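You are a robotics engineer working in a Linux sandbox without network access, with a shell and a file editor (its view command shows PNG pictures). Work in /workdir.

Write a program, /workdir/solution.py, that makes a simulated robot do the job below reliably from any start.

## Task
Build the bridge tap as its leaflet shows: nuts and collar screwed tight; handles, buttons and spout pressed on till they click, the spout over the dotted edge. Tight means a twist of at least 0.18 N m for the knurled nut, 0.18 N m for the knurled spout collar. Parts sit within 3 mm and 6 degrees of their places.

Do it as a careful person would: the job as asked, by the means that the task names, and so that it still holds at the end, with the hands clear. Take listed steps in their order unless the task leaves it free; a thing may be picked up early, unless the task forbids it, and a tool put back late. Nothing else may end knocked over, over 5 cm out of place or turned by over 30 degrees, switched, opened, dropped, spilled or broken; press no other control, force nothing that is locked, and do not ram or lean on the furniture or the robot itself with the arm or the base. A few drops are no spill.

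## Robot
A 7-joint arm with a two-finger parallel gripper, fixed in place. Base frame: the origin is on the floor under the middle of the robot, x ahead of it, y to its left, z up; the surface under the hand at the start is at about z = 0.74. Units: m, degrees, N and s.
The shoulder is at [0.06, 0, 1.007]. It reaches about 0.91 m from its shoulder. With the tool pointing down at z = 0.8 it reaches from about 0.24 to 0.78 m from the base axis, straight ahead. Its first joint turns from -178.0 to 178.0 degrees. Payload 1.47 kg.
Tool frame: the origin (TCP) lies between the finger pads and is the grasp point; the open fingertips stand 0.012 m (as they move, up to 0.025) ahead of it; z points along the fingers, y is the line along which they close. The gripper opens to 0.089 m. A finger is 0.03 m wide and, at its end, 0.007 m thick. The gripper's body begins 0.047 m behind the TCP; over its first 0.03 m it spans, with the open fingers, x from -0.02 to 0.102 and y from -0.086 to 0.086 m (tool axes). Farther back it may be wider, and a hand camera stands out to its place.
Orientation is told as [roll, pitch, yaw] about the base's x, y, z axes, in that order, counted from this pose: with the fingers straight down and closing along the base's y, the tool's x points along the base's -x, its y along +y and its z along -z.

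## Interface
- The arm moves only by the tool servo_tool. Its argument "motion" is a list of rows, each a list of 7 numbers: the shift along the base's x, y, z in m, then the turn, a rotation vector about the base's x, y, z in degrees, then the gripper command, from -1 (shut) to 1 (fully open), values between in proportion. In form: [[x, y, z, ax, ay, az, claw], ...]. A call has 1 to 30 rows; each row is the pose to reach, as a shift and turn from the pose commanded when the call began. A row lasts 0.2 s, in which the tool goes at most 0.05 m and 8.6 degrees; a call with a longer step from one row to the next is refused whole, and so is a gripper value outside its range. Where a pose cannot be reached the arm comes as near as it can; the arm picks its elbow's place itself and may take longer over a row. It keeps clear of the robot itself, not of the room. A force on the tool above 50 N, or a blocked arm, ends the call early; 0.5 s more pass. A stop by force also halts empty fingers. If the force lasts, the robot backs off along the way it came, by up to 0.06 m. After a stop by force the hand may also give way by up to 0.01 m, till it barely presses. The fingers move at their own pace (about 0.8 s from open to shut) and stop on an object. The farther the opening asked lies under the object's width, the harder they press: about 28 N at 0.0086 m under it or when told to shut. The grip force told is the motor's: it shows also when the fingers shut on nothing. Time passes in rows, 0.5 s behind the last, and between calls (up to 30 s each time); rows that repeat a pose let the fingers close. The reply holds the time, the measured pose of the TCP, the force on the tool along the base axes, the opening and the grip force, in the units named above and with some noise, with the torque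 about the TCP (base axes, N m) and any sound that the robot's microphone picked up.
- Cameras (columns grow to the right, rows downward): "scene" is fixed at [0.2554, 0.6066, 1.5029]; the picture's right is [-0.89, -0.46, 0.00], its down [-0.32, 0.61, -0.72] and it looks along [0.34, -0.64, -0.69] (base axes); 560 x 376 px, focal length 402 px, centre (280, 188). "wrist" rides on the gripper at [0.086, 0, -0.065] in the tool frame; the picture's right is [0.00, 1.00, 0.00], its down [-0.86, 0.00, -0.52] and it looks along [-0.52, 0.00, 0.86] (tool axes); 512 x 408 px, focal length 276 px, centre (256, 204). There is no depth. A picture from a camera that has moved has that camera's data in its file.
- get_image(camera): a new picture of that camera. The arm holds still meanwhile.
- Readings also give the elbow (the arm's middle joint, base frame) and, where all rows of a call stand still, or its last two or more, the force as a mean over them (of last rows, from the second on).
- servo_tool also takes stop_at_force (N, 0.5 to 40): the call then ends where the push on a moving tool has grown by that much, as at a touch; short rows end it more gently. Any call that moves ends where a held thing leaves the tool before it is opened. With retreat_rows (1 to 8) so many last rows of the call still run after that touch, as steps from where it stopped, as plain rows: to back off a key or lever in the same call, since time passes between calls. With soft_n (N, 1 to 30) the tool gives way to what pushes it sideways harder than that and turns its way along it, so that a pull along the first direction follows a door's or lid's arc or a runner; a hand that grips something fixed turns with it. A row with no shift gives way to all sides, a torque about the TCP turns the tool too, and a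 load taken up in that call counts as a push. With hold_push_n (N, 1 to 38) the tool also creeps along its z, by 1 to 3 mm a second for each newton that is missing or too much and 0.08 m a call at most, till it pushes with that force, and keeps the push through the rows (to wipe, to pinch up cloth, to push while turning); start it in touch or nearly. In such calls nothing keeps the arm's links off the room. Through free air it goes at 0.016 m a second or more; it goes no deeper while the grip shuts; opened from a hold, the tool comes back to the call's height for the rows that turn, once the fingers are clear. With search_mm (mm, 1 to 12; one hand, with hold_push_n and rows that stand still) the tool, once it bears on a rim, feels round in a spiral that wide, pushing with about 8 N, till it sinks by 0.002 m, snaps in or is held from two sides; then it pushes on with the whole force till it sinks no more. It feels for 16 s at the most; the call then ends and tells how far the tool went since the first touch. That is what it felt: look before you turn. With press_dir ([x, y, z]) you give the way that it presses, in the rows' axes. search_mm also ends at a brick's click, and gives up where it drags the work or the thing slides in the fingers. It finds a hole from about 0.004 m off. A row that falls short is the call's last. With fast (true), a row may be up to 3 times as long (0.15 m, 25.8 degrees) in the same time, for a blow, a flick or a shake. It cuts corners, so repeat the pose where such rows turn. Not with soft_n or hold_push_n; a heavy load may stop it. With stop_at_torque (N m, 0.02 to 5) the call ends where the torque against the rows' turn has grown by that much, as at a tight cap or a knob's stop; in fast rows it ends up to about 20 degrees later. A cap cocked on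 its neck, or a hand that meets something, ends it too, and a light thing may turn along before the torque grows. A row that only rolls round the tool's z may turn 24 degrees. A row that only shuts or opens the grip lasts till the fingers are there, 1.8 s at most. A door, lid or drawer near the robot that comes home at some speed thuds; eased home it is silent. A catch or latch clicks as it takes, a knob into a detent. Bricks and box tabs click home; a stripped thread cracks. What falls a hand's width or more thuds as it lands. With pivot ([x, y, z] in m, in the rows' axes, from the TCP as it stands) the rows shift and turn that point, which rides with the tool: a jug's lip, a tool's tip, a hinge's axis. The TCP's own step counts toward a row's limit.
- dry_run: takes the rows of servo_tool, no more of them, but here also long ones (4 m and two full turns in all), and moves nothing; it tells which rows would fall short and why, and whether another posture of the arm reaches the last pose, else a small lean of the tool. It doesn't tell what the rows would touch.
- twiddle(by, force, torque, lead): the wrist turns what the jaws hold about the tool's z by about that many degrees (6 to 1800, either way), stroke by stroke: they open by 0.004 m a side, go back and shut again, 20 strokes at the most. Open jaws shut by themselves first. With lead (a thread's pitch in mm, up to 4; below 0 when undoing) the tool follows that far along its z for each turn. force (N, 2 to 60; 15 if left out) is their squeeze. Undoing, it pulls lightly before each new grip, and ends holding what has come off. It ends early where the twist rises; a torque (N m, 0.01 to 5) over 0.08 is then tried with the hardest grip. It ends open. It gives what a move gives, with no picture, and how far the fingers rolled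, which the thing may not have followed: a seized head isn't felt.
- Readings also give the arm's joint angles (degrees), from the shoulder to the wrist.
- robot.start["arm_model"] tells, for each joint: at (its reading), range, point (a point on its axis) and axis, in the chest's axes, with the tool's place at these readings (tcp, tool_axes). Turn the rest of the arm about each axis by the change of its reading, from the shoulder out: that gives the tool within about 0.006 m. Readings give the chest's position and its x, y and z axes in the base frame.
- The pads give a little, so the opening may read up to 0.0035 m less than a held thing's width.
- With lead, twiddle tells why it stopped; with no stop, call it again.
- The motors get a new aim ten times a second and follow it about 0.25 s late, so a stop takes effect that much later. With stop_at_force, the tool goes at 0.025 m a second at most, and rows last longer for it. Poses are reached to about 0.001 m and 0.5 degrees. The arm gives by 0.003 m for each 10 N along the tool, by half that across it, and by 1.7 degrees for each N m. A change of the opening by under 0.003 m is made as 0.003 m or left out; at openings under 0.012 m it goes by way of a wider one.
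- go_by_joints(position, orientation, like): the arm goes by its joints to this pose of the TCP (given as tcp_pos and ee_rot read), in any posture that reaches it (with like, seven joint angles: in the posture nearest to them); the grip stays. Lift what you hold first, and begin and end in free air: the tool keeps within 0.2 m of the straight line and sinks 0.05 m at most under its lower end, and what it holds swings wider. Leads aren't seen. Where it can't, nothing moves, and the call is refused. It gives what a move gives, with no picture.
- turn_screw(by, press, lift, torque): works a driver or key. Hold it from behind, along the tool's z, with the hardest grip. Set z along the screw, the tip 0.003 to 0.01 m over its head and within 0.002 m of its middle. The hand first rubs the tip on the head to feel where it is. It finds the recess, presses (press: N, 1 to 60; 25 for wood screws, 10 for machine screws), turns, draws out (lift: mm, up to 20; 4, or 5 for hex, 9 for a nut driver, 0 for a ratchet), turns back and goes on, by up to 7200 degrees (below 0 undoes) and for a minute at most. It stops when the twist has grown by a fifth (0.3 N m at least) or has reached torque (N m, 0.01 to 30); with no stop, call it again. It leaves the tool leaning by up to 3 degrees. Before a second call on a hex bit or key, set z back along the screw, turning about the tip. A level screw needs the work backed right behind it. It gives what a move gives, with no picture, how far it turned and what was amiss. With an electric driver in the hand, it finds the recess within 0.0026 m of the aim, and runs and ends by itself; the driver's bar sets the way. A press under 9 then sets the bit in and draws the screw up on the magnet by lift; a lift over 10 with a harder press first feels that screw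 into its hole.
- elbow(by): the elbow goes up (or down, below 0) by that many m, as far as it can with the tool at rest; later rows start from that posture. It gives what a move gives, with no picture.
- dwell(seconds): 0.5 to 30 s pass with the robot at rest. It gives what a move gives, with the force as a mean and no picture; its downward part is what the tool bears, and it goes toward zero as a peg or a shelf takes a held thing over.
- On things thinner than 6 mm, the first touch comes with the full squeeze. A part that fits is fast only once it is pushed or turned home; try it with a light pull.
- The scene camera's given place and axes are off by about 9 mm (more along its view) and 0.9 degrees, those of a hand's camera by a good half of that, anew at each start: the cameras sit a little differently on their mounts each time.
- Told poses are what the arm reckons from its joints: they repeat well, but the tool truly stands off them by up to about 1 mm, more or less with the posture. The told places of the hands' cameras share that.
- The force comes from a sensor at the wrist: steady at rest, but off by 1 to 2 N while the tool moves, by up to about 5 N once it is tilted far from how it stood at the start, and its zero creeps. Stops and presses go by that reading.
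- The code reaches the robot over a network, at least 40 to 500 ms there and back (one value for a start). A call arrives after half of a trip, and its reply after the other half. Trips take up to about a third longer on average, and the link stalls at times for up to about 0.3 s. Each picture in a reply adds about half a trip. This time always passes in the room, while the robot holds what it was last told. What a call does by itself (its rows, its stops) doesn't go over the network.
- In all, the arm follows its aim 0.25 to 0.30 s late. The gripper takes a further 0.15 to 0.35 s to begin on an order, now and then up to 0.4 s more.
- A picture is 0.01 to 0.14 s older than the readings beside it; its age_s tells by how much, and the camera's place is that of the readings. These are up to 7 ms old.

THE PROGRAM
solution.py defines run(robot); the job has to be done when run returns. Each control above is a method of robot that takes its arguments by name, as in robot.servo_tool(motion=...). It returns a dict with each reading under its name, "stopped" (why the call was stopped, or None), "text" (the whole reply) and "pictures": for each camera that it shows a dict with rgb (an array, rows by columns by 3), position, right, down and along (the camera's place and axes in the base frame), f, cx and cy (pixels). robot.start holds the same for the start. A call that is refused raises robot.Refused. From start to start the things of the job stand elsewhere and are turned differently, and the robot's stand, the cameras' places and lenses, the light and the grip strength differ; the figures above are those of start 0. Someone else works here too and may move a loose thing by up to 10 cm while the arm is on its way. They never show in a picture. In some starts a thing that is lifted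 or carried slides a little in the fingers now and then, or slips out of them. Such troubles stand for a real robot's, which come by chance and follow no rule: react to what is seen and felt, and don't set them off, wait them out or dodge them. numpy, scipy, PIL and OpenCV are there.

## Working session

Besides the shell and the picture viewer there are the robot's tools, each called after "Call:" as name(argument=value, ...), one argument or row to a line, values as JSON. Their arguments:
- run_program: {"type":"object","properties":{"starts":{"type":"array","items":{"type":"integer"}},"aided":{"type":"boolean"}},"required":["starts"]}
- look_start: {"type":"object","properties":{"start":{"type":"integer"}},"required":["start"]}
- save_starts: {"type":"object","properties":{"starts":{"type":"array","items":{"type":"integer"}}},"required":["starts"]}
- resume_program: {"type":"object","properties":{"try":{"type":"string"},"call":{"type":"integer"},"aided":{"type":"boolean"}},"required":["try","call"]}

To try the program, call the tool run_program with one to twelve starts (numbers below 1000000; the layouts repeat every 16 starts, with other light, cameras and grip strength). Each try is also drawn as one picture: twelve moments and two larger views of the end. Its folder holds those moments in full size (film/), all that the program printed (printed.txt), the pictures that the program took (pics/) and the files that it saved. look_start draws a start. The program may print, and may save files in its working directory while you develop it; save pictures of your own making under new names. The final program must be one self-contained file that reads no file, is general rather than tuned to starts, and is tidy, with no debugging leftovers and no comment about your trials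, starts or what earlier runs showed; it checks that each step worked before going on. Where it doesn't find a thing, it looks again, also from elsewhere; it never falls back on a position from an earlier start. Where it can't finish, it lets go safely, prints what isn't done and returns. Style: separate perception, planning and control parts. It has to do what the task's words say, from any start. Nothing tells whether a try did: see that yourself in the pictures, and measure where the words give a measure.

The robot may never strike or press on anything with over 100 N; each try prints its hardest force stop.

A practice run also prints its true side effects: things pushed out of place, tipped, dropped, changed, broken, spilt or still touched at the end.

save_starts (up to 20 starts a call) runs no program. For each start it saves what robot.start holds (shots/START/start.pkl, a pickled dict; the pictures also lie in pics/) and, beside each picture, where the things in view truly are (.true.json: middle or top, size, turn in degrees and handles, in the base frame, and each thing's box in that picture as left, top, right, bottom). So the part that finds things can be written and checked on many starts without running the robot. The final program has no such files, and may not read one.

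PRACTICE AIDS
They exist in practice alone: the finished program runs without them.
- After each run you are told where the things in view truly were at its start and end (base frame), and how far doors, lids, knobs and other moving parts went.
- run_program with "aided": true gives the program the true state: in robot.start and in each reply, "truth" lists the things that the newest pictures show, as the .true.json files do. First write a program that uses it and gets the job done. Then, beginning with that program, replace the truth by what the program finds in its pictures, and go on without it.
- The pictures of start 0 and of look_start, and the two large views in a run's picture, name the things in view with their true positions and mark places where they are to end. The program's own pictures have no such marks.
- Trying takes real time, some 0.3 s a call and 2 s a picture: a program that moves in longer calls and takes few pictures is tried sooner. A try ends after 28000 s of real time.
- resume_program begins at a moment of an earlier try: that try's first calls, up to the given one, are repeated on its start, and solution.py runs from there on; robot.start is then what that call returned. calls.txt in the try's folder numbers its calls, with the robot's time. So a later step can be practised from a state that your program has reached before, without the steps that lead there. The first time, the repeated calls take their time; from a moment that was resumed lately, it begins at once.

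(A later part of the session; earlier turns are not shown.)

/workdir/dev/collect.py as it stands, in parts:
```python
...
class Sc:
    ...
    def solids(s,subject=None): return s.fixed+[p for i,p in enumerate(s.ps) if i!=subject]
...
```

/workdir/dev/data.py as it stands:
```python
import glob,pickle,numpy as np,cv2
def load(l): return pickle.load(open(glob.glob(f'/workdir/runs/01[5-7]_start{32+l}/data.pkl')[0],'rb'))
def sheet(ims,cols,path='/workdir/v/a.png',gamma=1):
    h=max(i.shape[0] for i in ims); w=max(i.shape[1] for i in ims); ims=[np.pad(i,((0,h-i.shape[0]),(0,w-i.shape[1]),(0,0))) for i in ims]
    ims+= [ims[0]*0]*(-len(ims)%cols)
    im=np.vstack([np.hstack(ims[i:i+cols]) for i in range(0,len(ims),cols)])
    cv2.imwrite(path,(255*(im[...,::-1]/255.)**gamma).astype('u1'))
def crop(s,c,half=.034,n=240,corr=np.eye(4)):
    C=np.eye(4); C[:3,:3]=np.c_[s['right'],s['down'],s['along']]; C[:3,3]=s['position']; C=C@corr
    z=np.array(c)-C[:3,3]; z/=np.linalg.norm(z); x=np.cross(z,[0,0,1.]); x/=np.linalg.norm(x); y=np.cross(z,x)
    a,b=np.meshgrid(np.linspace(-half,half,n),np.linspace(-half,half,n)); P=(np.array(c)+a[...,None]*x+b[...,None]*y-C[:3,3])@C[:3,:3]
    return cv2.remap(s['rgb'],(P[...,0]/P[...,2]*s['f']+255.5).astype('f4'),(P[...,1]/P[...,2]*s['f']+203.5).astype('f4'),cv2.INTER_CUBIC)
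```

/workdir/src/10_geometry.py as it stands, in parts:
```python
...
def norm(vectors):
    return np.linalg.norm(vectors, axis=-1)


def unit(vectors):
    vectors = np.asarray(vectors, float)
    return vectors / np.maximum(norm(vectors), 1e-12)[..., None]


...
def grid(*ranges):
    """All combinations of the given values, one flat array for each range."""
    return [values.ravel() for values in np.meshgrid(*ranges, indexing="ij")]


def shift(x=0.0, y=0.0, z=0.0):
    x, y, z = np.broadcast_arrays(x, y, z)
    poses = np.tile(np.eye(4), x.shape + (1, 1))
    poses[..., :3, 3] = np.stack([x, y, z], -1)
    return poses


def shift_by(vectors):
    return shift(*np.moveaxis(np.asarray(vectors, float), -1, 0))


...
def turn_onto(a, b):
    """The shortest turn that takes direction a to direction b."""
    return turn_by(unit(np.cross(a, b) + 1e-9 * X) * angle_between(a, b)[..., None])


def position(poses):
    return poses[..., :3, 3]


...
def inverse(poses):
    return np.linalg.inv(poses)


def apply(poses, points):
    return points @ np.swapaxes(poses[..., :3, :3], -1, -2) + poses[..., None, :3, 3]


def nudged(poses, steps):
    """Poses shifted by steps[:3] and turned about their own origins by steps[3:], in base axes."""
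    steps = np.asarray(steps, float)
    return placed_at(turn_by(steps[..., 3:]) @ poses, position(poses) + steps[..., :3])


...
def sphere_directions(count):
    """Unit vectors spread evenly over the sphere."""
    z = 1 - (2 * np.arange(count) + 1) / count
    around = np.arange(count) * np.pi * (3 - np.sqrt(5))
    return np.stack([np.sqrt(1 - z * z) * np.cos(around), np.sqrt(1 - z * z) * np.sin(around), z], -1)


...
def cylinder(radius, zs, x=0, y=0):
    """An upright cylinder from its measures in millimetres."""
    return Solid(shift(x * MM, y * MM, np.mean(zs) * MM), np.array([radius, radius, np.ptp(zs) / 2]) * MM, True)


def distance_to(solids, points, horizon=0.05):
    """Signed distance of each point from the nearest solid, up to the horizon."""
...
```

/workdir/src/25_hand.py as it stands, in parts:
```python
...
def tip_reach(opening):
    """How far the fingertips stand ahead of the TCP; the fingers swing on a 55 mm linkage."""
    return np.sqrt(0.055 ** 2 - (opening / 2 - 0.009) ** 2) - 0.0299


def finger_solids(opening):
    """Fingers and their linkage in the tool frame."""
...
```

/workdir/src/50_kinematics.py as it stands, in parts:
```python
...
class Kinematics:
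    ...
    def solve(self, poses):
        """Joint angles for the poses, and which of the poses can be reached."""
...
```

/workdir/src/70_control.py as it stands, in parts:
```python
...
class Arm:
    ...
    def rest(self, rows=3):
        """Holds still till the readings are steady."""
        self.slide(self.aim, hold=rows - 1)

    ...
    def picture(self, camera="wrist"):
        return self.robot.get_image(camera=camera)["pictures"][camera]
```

View /workdir/v/a.png

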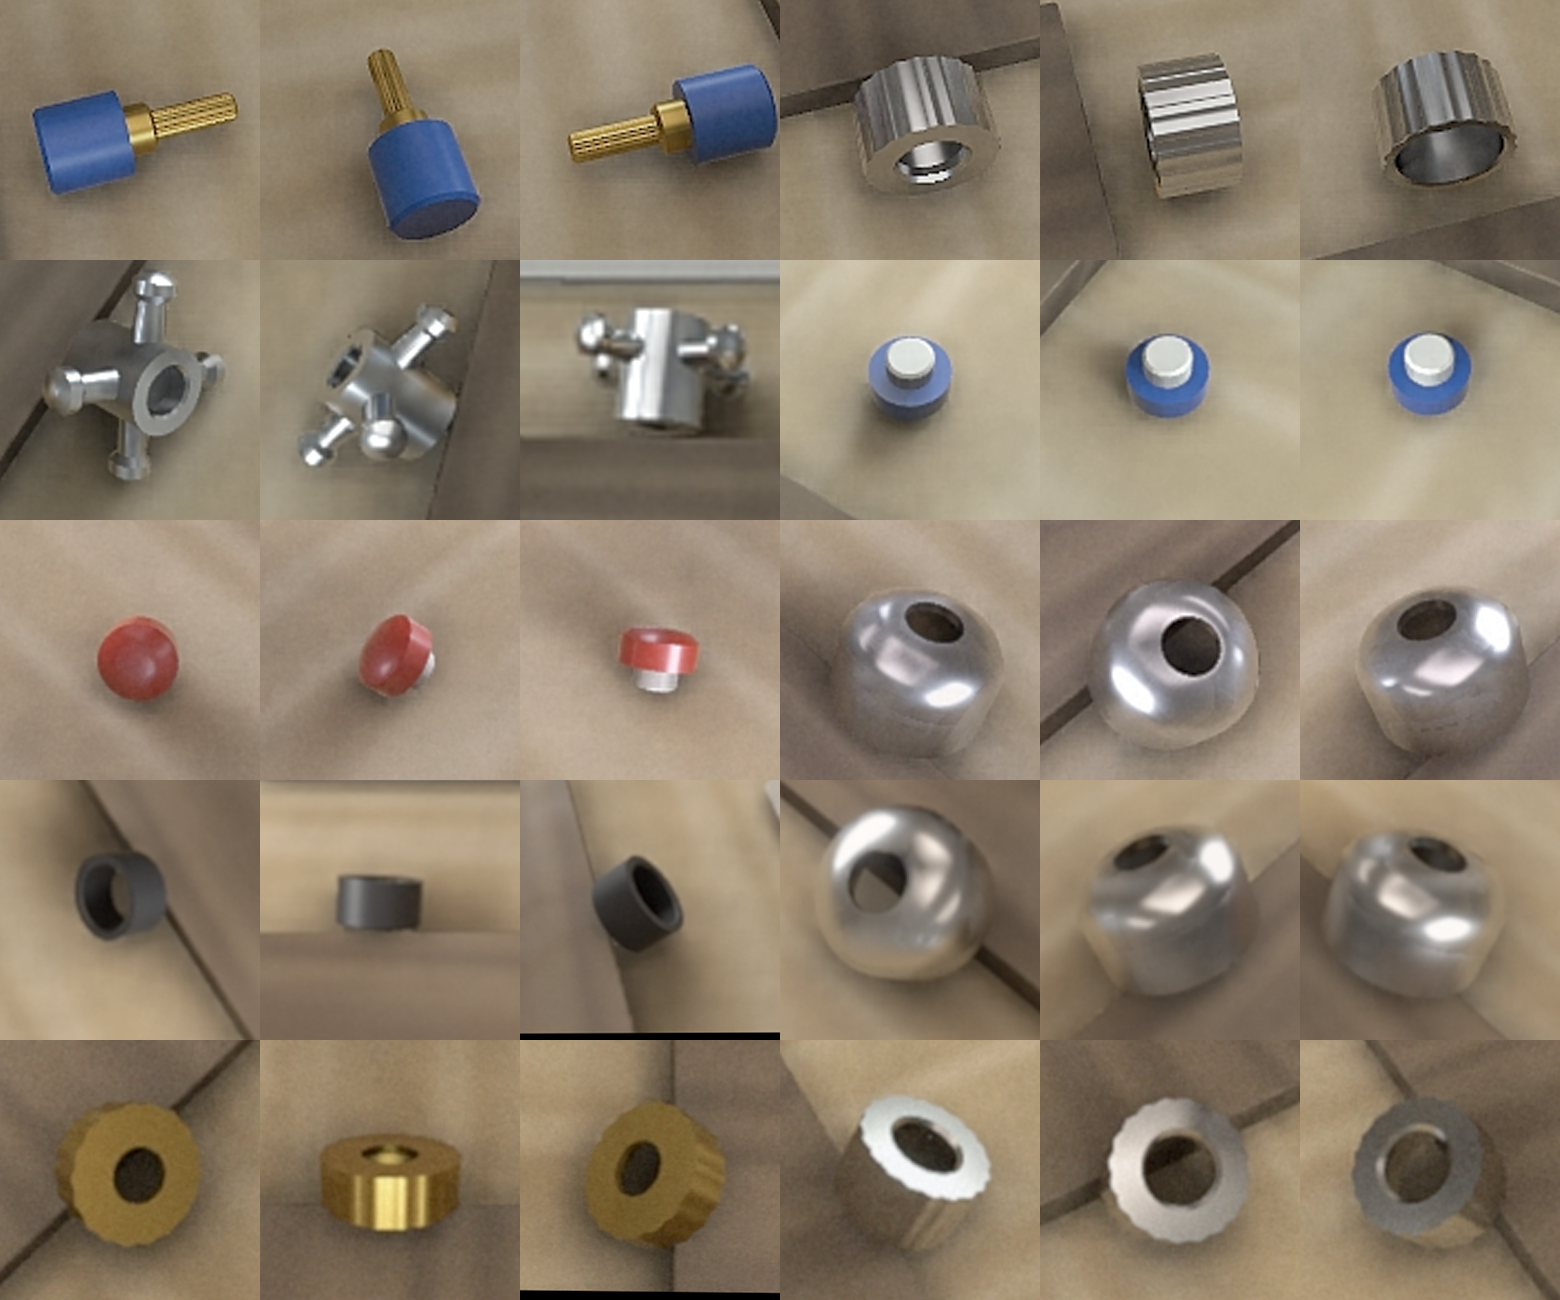

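```bash
cd /workdir/src; cat > 20_shapes.py <<'E'

# ======================================================================================
# Models
# ======================================================================================

PLAIN, CHROME, BRASS, RED, BLUE, WHITE, BLACK = range(7)      # surface finishes


@dataclass
class Outline:
    """What a shape shows toward one direction: points along its edges, and points on its faces."""
    points: np.ndarray
    tangents: np.ndarray
    length: np.ndarray
    face_points: np.ndarray
    finishes: np.ndarray
    area: np.ndarray


@dataclass
class Shape:
    """A surface as closely spaced points. Points on a crease carry its tangent."""
    points: np.ndarray
    normals: np.ndarray
    creases: np.ndarray
    finishes: np.ndarray
    spacing: float

    DIRECTIONS = sphere_directions(260)

    def __add__(self, other):
        return Shape(*(np.concatenate([getattr(self, name), getattr(other, name)])
                       for name in ("points", "normals", "creases", "finishes")), max(self.spacing, other.spacing))

    def moved(self, pose):
        rotation = pose[:3, :3].T
        return Shape(apply(pose, self.points), self.normals @ rotation, self.creases @ rotation,
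                     self.finishes, self.spacing)

    def outline(self, direction, edge_count=None, face_count=40):
        """The visible creases, limbs and faces, seen from far away in that direction."""
        flat = self.points @ turn_onto(Z, direction)[:3, :3]
        cells = self._cells(flat, 1.5 * self.spacing)
        nearest = np.full(cells.max() + 1, -1.0)
        np.maximum.at(nearest, cells, flat[:, 2])
        visible = flat[:, 2] > nearest[cells] - 4.5 * self.spacing
        facing = self.normals @ direction
        is_crease = self.creases.any(1)
        edges = np.flatnonzero(visible & np.where(is_crease, facing > -0.05, np.abs(facing) < 0.06))
        edges = edges[np.argsort(np.where(is_crease, 0, np.abs(facing))[edges], kind="stable")]
        cell_size = 2 * self.spacing
        edges = np.sort(edges[np.unique(self._cells(flat[edges], cell_size), return_index=True)[1]])
        faces = np.flatnonzero(visible & ~is_crease & (facing > 0.2))
        faces = faces[np.unique(cells[faces], return_index=True)[1]]
        length, area = 0.8 * len(edges) * cell_size, len(faces) * (1.5 * self.spacing) ** 2
        edges, faces = self._thinned(edges, edge_count or len(edges)), self._thinned(faces, face_count)
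        tangents = np.where(is_crease[edges, None], self.creases[edges], np.cross(self.normals[edges], direction))
        return Outline(self.points[edges], unit(tangents), length, self.points[faces], self.finishes[faces], area)

    @cached_property
    def outlines(self):
        """The outlines toward all of DIRECTIONS, stacked."""
        each = [vars(self.outline(direction, 72)).values() for direction in self.DIRECTIONS]
        return Outline(*map(np.array, zip(*each)))

    @cached_property
    def middle(self):
        return (self.points.min(0) + self.points.max(0)) / 2

    @cached_property
    def hull(self):
        """The outermost points: those on which the shape can rest."""
        return self.points[np.unique(np.argmax(sphere_directions(90) @ self.points.T, 1))]

    @staticmethod
    def _cells(flat, size):
        index = ((flat[:, :2] - flat[:, :2].min(0)) / size).astype(int)
        return index[:, 0] * (index[:, 1].max() + 1) + index[:, 1]

    @staticmethod
    def _thinned(indices, count):
        return indices[((np.arange(count) + 0.5) * len(indices) / count).astype(int)]


def lathe(*runs, spacing=0.6):
    """A shape turned about z. Each run is a finish and (radius, height) corners in millimetres.

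    The profile goes outward along the underside and inward along the top. Sharp corners become creases.
    """
    rings = []
    for finish, *corners in runs:
        corners = np.array(corners, float)
        ways = unit(np.diff(corners, axis=0))
        normals = np.stack([ways[:, 1], -ways[:, 0]], -1)
        sharp = np.r_[True, (ways[:-1] * ways[1:]).sum(1) < 0.85, True]
        for i, normal in enumerate(normals):
            ends = [normal if sharp[i + k] else unit(normal + normals[i + 2 * k - 1]) for k in (0, 1)]
            count = int(np.ceil(norm(corners[i + 1] - corners[i]) / spacing))
            for share in (np.arange(count) + 0.5) / count:
                rings.append((*(corners[i] + share * (corners[i + 1] - corners[i])),
                              *unit(ends[0] + share * (ends[1] - ends[0])), False, finish))
            rings += [(*corners[i + k], *normal, True, finish) for k in (0, 1) if sharp[i + k] and corners[i + k, 0]]
    counts = [max(60, int(2 * np.pi * ring[0] / spacing)) for ring in rings]
    radius, height, outward, upward, is_crease, finishes = np.repeat(np.array(rings), counts, axis=0).T[..., None]
    around = np.concatenate([np.arange(count) * 2 * np.pi / count for count in counts])
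    radial = np.stack([np.cos(around), np.sin(around), 0 * around], -1)
    return Shape((radius * radial + height * Z) * MM, outward * radial + upward * Z, is_crease * np.cross(Z, radial),
                 finishes[:, 0].astype(int), spacing * MM)


def arch(bend_radius, radius, finish, spacing=0.9):
    """Half a ring of tube that rises from the origin and comes down on the x axis, in millimetres."""
    along, around = grid(np.arange(0, np.pi, spacing / (bend_radius + radius)), np.arange(0, 2 * np.pi, spacing / radius))
    spoke = np.stack([-np.cos(along), 0 * along, np.sin(along)], -1)
    normals = spoke * np.cos(around)[:, None] + Y * np.sin(around)[:, None]
    return Shape((bend_radius * (X + spoke) + radius * normals) * MM, normals, 0 * normals,
                 np.full(len(normals), finish), spacing * MM)


def plate(half_x, half_y, finish, spacing):
    """A level rectangle about the origin, in millimetres."""
    x, y = grid(np.linspace(-1, 1, int(2 * half_x / spacing) + 1), np.linspace(-1, 1, int(2 * half_y / spacing) + 1))
    creases = np.where((np.abs(x) == 1)[:, None], Y, (np.abs(y) == 1)[:, None] * X)
    return Shape(np.stack([x * half_x, y * half_y, 0 * x], -1) * MM, np.tile(Z, (len(x), 1)), creases,
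                 np.full(len(x), finish), spacing * MM)

E
cat > 30_view.py <<'E'

# ======================================================================================
# Perception
# ======================================================================================

class Camera:
    """The wrist camera's mounting error: its true pose is the told one times `correction`."""

    def __init__(self):
        self.correction = np.eye(4)


class View:
    """A wrist picture with the tool pose and opening at which it was taken."""

    def __init__(self, picture, camera, tool, opening):
        self.rgb = np.asarray(picture["rgb"], np.float32) / 255
        self.told = shift_by(picture["position"])
        self.told[:3, :3] = Rotation.from_matrix(
            np.transpose([picture["right"], picture["down"], picture["along"]])).as_matrix()
        self.focal = picture["f"]
        self.centre = np.array([picture["cx"], picture["cy"]]) - 0.5
        self.camera, self.tool, self.opening = camera, tool, opening

    @property
    def pose(self):
        return self.told @ self.camera.correction

    def pixels(self, local):
        """Pixel positions of points given in the camera's frame."""
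        return self.centre + self.focal * local[..., :2] / np.maximum(local[..., 2:], 0.01)

    def project(self, points):
        pose = self.pose
        return self.pixels((points - position(pose)) @ pose[:3, :3])

    def on_level(self, pixels, height):
        """Where the rays through the pixels meet a level plane."""
        pose = self.pose
        rays = np.concatenate([(pixels - self.centre) / self.focal, np.ones_like(pixels[..., :1])], -1) @ pose[:3, :3].T
        return position(pose) + rays * ((height - pose[2, 3]) / np.minimum(rays[..., 2:], -0.05))

    def shows(self, points, solids=()):
        """Which points are in the picture, and hidden neither by the fingers nor by the solids."""
        pixels = self.project(points)
        shown = ((pixels > 3) & (pixels < np.array(self.rgb.shape[1::-1]) - 4)).all(-1)
        offsets = position(self.pose) - points
        rays = points[..., None, :] + offsets[..., None, :] * np.linspace(0.16, 0.97, 50)[:, None] ** 2
        fingers = [solid.moved(self.tool) for solid in finger_solids(self.opening)]
        return shown & (distance_to(fingers + list(solids), rays, 0.005).min(-1) > 0.001)

    @cached_property
    def smooth(self):
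        return cv2.GaussianBlur(self.rgb, (0, 0), 0.7)


def sample(image, pixels):
    """Values of the image at the pixel positions; zero outside it."""
    flat = np.ascontiguousarray(pixels, np.float32).reshape(-1, pixels.shape[-2], 2)
    values = cv2.remap(image, flat, None, cv2.INTER_LINEAR)
    return values.reshape(pixels.shape[:-1] + image.shape[2:])


@dataclass
class EdgeMatch:
    """Model edge points, and for each the nearby line in a picture on which it should lie."""
    view: View
    points: np.ndarray
    targets: np.ndarray
    normals: np.ndarray
    weights: np.ndarray

    def misses(self, pose):
        return ((self.view.project(apply(pose, self.points)) - self.targets) * self.normals).sum(1)


def match_edges(view, points, tangents, pose, reach, solids=()):
    """Searches across each edge of a model, up to `reach` pixels, for the strongest step in colour."""
    shown = view.shows(apply(pose, points), solids)
    points, tangents = points[shown], tangents[shown]
    if not len(points):
        return EdgeMatch(view, points, *np.zeros((2, 0, 2)), np.zeros(0))
    pixels = view.project(apply(pose, points))
    along = unit(view.project(apply(pose, points + MM * tangents)) - pixels)
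    normals = along[:, ::-1] * [1, -1]
    offsets = np.arange(-reach - 1, reach + 1.1, 0.5)
    lines = pixels[:, None] + normals[:, None] * offsets[:, None]
    profile = sum(sample(view.smooth, lines + side * along[:, None]) for side in (-1.2, 0, 1.2)) / 3
    steps = norm(profile[:, 2:] - profile[:, :-2]) / (profile[:, 1:-1].mean(2) + 0.25)
    before, middle, after = steps[:, :-2], steps[:, 1:-1], steps[:, 2:]
    merit = np.where((middle >= before) & (middle > after), np.sqrt(middle), 0) * np.exp(-(offsets[2:-2] / reach) ** 2)
    best = np.arange(len(points)), merit.argmax(1)
    bend = np.minimum(before[best] - 2 * middle[best] + after[best], -1e-6)
    found = offsets[2:-2][best[1]] + np.clip(0.25 * (before[best] - after[best]) / bend, -0.25, 0.25)
    weights = (merit[best] > 0) * middle[best] ** 2 / (middle[best] ** 2 + 0.08 ** 2)
    return EdgeMatch(view, points, pixels + normals * found[:, None], normals, weights)


def fit_edges(match_all, pose_of, spreads, reaches):
    """Finds parameters, near zero by their spreads, at which a model's edges lie on those of the pictures.

    pose_of(parameters) gives the model's pose; match_all(pose, reach) gives its EdgeMatch in each picture.
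    Returns the parameters and the share of the visible edges that was found in place.
    """
    spreads = np.asarray(spreads, float)
    scaled = np.zeros(len(spreads))
    for reach in reaches:
        matches = match_all(pose_of(scaled * spreads), reach)
        weights = np.concatenate([match.weights for match in matches])

        def misses(values):
            pose = pose_of(values * spreads)
            return np.concatenate([match.misses(pose) for match in matches])

        base = left = misses(scaled)
        slopes = np.stack([(misses(scaled + 0.01 * step) - base) / 0.01 for step in np.eye(len(scaled))], -1)
        for _ in range(6):
            trust = weights / (1 + (left / (0.3 * reach + 0.1)) ** 2) ** 2
            change = -np.linalg.solve(slopes.T @ (slopes * trust[:, None]) + 2 * np.eye(len(scaled)),
                                      slopes.T @ (trust * base) + 2 * scaled)
            left = base + slopes @ change
        scaled = scaled + change
    return scaled * spreads, np.sum(weights * (np.abs(left) < 0.8)) / max(len(left), 1)

E
cd ..; cat > dev/base.py <<'E'
import sys,glob,time,pickle
sys.path.insert(0,'/workdir/dev')
def _load(names,g):
    for f in sorted(glob.glob('/workdir/src/*.py')):
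        if int(f.split('/')[-1][:2]) in names: exec(compile(open(f).read(),f,'exec'),g)
_load(range(100),globals())
from data import *
np.set_printoptions(precision=3,suppress=True,linewidth=170)
def views(d,cam,tag): return [View(s,cam,s['tool'],s['opening']) for s in d['shots'] if s['tag'].startswith(tag)]
def overlay(v,c,pts,half=.034,n=260,g=.75):
    C=v.pose; z=unit(c-position(C)); x=unit(np.cross(z,Z)); y=np.cross(z,x)
    a,b=np.meshgrid(np.linspace(-half,half,n),np.linspace(-half,half,n))
    im=cv2.remap(v.rgb,v.project(c+a[...,None]*x+b[...,None]*y).astype('f4'),None,cv2.INTER_CUBIC); im=(255*np.clip(im,0,1)**g).astype('u1')
    for P,col in pts:
        r=P-position(C); r=r*(norm(c-position(C))/(r@z))[:,None]; uv=(np.c_[r@x,r@y]+half)/(2*half)*(n-1)
        for u in uv: cv2.circle(im,tuple(np.round(u*16).astype(int).tolist()),10,col,-1,cv2.LINE_AA,4)
    return im
E
cat > dev/dims.py <<'E'
from base import *
# circles: name,(x,y),r,z ; dims fitted jointly with the camera
names=['o_out','o_in','o_sh','m_out','m_in','m_sh','dot','zs','zm','zms','zslab','dotx','hx','hy','doty']
D0=np.array([15,12.5,22,14,11.5,19,8,-13,10,-6,-67,-42,55,130,90.])
def model(D):
    P=[];T=[];G=[]
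    def circ(x,y,r,z,g,n):
        a=np.arange(n)*2*np.pi/n; P.append(np.c_[x+r*np.cos(a),y+r*np.sin(a),z+0*a]); T.append(np.c_[-np.sin(a),np.cos(a),0*a]); G.append([g]*n)
    for s in(1,-1):
        circ(0,90*s,D[0],0,0,48);circ(0,90*s,D[1],0,1,48);circ(0,90*s,D[2],D[7],2,48);circ(D[11],D[14]*s,D[6],D[10],6,32)
        t=np.linspace(-1,1,40); P.append(np.c_[s*D[12]+0*t,t*D[13],D[10]+0*t]); T.append(np.tile(Y,(40,1))); G.append([7]*40)
        t=np.linspace(-1,1,20); P.append(np.c_[t*D[12],s*D[13]+0*t,D[10]+0*t]); T.append(np.tile(X,(20,1))); G.append([8]*20)
    circ(0,0,D[3],D[8],3,48);circ(0,0,D[4],D[8],4,48);circ(0,0,D[5],D[9],5,48)
    return np.concatenate(P)*MM,np.concatenate(T),np.concatenate(G)
for l in map(int,sys.argv[1:]):
    d=load(l); cam=Camera(); V=views(d,cam,'cal'); B=d['B']@shift(z=.866)
    x=np.zeros(10+len(D0)); sp=np.r_[[.005]*3,[.6]*3,[.003]*3,1,[2]*len(D0)]
    def setx(x):
        cam.correction=nudged(np.eye(4),x[:6]); return nudged(B,np.r_[x[6:9],0,0,x[9]]),D0+x[10:]
    for it,reach in enumerate((14,12,9,6,4,4,3,3,2,2,1.5,1.5)):
        pose,D=setx(x); P,T,G=model(D)
        sol=[s.moved(pose) for s in[cylinder(19,(-66,-15),0,y) for y in(90,-90)]+[cylinder(12,(-20,-2),0,y) for y in(90,-90)]+[cylinder(16,(-40,-8)),cylinder(11,(-8,8)),box((-10,10),(-90,90),(-40,-20))]]
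        M=[];I=[]
        for v in V:
            k=np.flatnonzero(v.shows(apply(pose,P),sol))
            if it<4: k=k[G[k]>=6]
            M.append(match_edges(v,P[k],T[k],pose,reach,sol)); I.append(k)
        def res(y):
            pose,D=setx(y*sp); P=model(D)[0]
            for m,k in zip(M,I): m.points=P[k]
            return np.r_[np.concatenate([m.misses(pose)*np.sqrt(m.weights) for m in M]),y*np.r_[[.3]*10,[3 if it<3 else .3]*len(D0)]]
        r=least_squares(res,x/sp,loss='cauchy',f_scale=.2*reach,max_nfev=8); x=r.x*sp
    print(l,(x[:10]*np.r_[[1e3]*3,1,1,1,[1e3]*3,1]).round(2),'med',np.median(abs(r.fun)).round(2)); print('   ',(D0+x[10:]).round(1))
    pose,D=setx(x); P=apply(pose,model(D)[0])
sheet([overlay(v,position(pose)+y*pose[:3,1],[(P[v.shows(P,sol)],(0,255,0))],.05,380) for v,y in zip(V,(0,0,0,.09,.09,-.09,-.09,0))],4)
print(names)
E
python3 dev/dims.py 0 3 9 10 5
```

```text
0 [-0.29  2.3   2.82  0.61 -0.44 -0.52  0.58 -0.48  3.47 -0.1 ] med 0.25
    [ 15.1  13.2  22.1  13.6  11.1  18.1   8.1 -12.1  11.2  -2.  -62.  -41.9  54.1 129.4  90. ]
3 [ 2.37 -0.2  -3.23  0.25  0.4   0.67  0.76  0.33 -1.9   0.05] med 0.21
    [ 15.2  13.1  22.2  13.6  11.1  18.1   8.  -12.1  11.2  -2.  -61.9 -42.1  54.2 129.5  90.2]
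9 [ 1.38  2.38 -1.11  0.06  0.31 -0.45 -0.06  0.01 -1.75 -0.05] med 0.22
    [ 15.1  13.   22.1  13.7  11.2  18.1   8.1 -12.1  11.1  -2.  -62.1 -42.1  54.3 128.2  90.1]
10 [-3.7  -1.41 -8.51  0.03 -0.1   0.02 -0.1   0.15 -2.29  0.03] med 0.23
    [ 15.2  13.   22.2  13.6  11.6  18.    8.1 -12.   11.5  -1.9 -62.1 -42.   54.4 129.8  90.1]
5 [-0.68  0.65 -5.31 -0.22 -0.6   0.11  0.16 -0.66 -1.99 -0.06] med 0.26
    [ 15.3  12.9  22.4  13.6  11.1  18.3   8.1 -12.1  11.   -2.  -62.  -42.   54.  129.8  90. ]
['o_out', 'o_in', 'o_sh', 'm_out', 'm_in', 'm_sh', 'dot', 'zs', 'zm', 'zms', 'zslab', 'dotx', 'hx', 'hy', 'doty']
```

View /workdir/v/a.png

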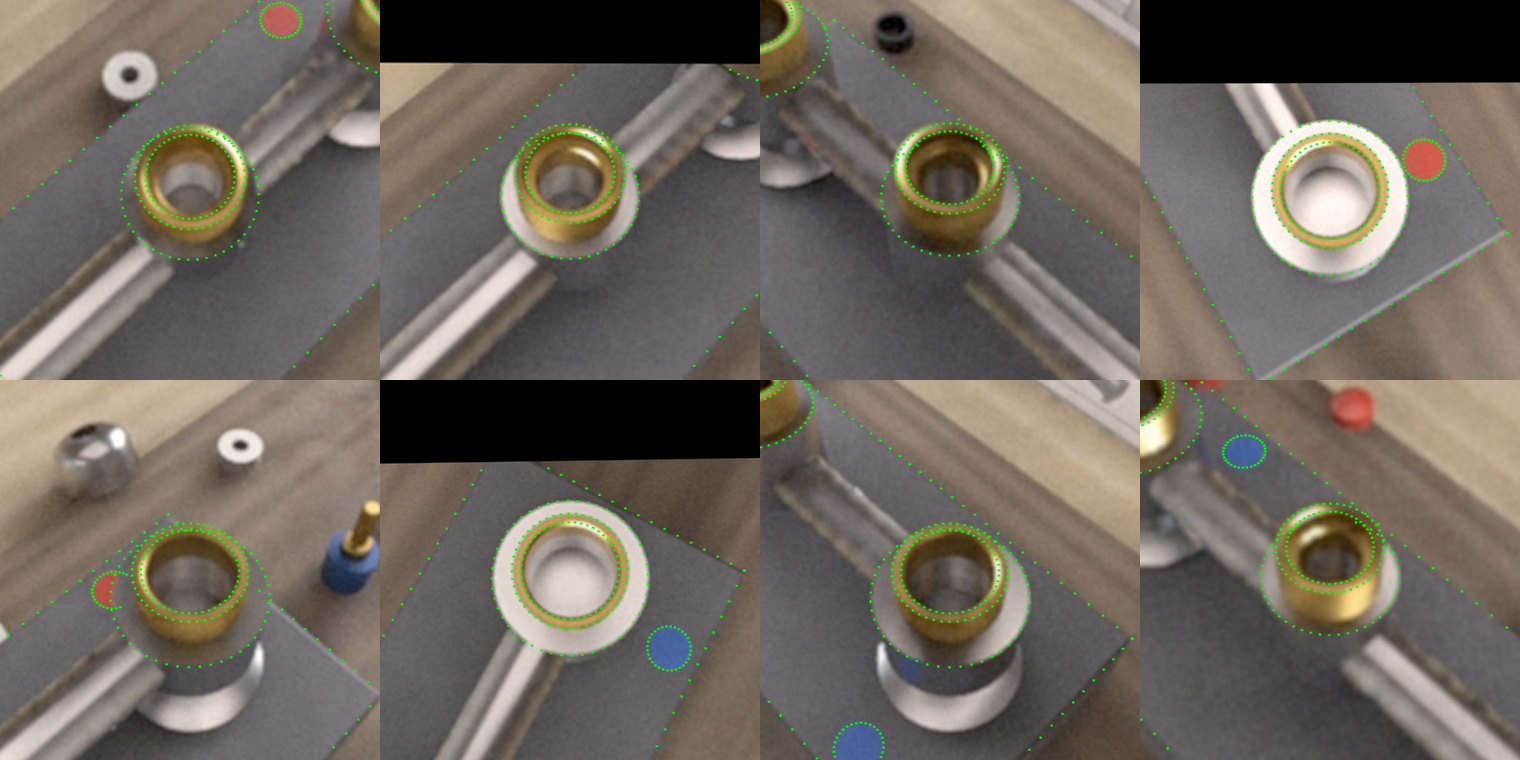

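```bash
cd /workdir; cat > dev/dims2.py <<'E'
from base import *
exec(open('/workdir/dev/dims.py').read().split('for l in map')[0].split('from base import *')[1])
D=np.array([15.2,13.05,22.15,13.6,11.15,18.1,8.05,-12.1,11.1,-2,-62,-42,54.2,129.6,90.])
P,T,G=model(D)
def fing(w):
    y=w/2/MM;t=tip_reach(w)/MM; E=[]
    for s in(1,-1):
        E+=[((15,s*(y+1.5),t),(15,s*(y+4.5),t)),((15,s*(y+6.2),t-2),(15,s*(y+6.2),t-14)),((12,s*y,t-1),(-12,s*y,t-1)),((-15,s*y,t-4),(-15,s*y,t-20))]
    return [(np.linspace(a,b,8)*MM,np.tile(unit(np.subtract(b,a)),(8,1))) for a,b in E]
out=[];ims=[]
for l in range(16):
    d=load(l); cam=Camera(); V=views(d,cam,'cal'); B=d['B']@shift(z=.864)
    sol=[cylinder(19,(-66,-15),0,y) for y in(90,-90)]+[cylinder(12,(-20,-2),0,y) for y in(90,-90)]+[cylinder(16,(-40,-8)),cylinder(11,(-8,8)),box((-10,10),(-90,90),(-40,-20))]
    def pose_of(x):
        cam.correction=nudged(np.eye(4),x[:6]); return nudged(B,np.r_[x[6:8],0,0,0,x[8]])
    def ma(pose,reach):
        k=G>=(6 if reach>7 else 0)
        return [match_edges(v,P[k],T[k],pose,reach,[s.moved(pose) for s in sol]) for v in V]
    t0=time.time(); x,q=fit_edges(ma,pose_of,[.005]*3+[.6]*3+[.003]*2+[1],(16,12,9,6,4,3,2,1.5)); pose_of(x)
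    r=[]
    for j in range(8):
        o=[]
        for v in V:
            p,t=fing(v.opening)[j]; v.shows=lambda p,s:np.ones(len(p),bool); m=match_edges(v,p,t,v.tool,3); o+=list(m.misses(v.tool)[m.weights>.5])
        r.append(np.median(o))
    print(l,(x*np.r_[[1e3]*3,1,1,1,[1e3]*2,1]).round(2),round(q,2),np.round(r,2),round(time.time()-t0,1)); out.append(r)
    v=V[0]
    if l%2: ims.append(overlay(v,apply(v.tool,np.array([[0,.045,0.005]]))[0],[(apply(v.tool,p),(0,255,0)) for p,t in fing(v.opening)],.025,380,.5))
print(np.median(out,0),np.std(out,0)); sheet(ims,4)
print((inverse(v.tool)@v.told).round(4))
E
python3 dev/dims2.py
```

```text
0 [-0.3  -0.64  7.46  0.57 -0.44 -0.53  0.61 -0.46 -0.08] 0.61 [ 2.11 -2.07 -0.35 -1.28 -2.34  2.29  0.5   1.4 ] 0.7
1 [-3.8   3.57  2.88  0.24  0.4   0.03 -0.65  0.54 -0.  ] 0.5 [ 1.15 -2.49 -1.63 -1.13 -2.71  2.27  1.87  1.34] 0.6
2 [-1.99 -3.12  3.04 -0.04  0.65  0.47  0.14 -0.16 -0.16] 0.7 [ 2.94 -2.15 -0.13  0.53 -2.3   2.65  1.87  1.93] 0.6
3 [ 2.42 -0.25 -3.01  0.25  0.39  0.66  0.74  0.32  0.05] 0.74 [ 1.89 -2.85 -0.12 -0.47 -1.72  2.51  1.08  1.64] 0.7
4 [-2.13 -4.88  5.19 -0.13  0.84 -0.29 -0.2  -0.39 -0.11] 0.59 [-0.07 -2.79 -2.12 -1.1   1.98  2.09  2.2   1.09] 0.6
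5 [-0.96  0.74 -5.25 -0.18 -0.53  0.12  0.19 -0.68 -0.07] 0.52 [ 2.5  -1.25  0.42  0.06 -1.81  2.55  1.84  2.59] 0.6
6 [ 0.39  0.87 -0.06 -0.12 -0.1  -0.37 -0.02  0.11  0.01] 0.57 [ 1.27 -1.54 -0.83 -0.13 -3.05  2.1   2.04  1.67] 0.6
7 [ 0.11  2.08 10.64 -0.31  0.25  0.24  0.5   0.1  -0.01] 0.66 [ 2.64 -2.68 -0.29 -0.83 -2.77  2.73  0.56  1.05] 0.7
8 [-1.33 -2.92  3.72  0.36 -0.15 -0.17 -0.04  0.6   0.04] 0.61 [ 3.02 -2.41 -0.74 -0.65 -3.    2.65  1.28  1.27] 0.6
9 [ 1.48  2.19 -0.85  0.03  0.28 -0.45 -0.1   0.   -0.06] 0.65 [ 2.38 -1.91 -0.86 -0.57 -2.44  2.37  0.56  0.45] 0.6
10 [-3.74 -1.42 -8.56 -0.   -0.09  0.01 -0.13  0.09  0.05] 0.63 [ 2.45 -2.63 -0.95 -1.09 -2.08  2.73  0.36  0.84] 0.6
11 [  0.29  -1.15 -13.88   0.35   0.32  -0.15   0.16   0.51   0.05] 0.57 [ 2.41 -2.71 -0.97 -1.28 -2.6   2.53  0.59  0.51] 0.6
12 [ 5.26 -0.58 -6.6   0.28 -0.72  0.34  0.23  0.61 -0.14] 0.58 [-1.3  -1.99 -2.09 -0.77 -0.01  2.16  1.54  0.77] 0.6
13 [-2.12 -2.53 -5.7  -0.04 -0.08  0.37 -0.17 -1.84 -0.17] 0.62 [ 1.56 -2.04 -0.78 -1.5  -1.18  2.6  -0.25  0.63] 0.6
14 [ 1.12  1.26  4.23 -0.15 -0.63 -0.02  0.19  0.23  0.03] 0.69 [ 2.26 -2.48  0.09 -0.53 -2.17  2.81  0.4   1.58] 0.6
15 [-4.52 -4.28  5.13 -0.08  0.63  0.2   0.    0.08  0.02] 0.53 [ 2.69 -2.67 -0.8  -0.76  0.96  2.66  1.25  1.5 ] 0.6
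[ 2.322 -2.444 -0.793 -0.768 -2.233  2.54   1.168  1.306] [1.118 0.45  0.697 0.52  1.413 0.228 0.712 0.549]
[[-0.    -0.856 -0.516  0.086]
 [ 1.    -0.     0.    -0.   ]
 [-0.    -0.516  0.856 -0.065]
 [ 0.     0.     0.     1.   ]]
```

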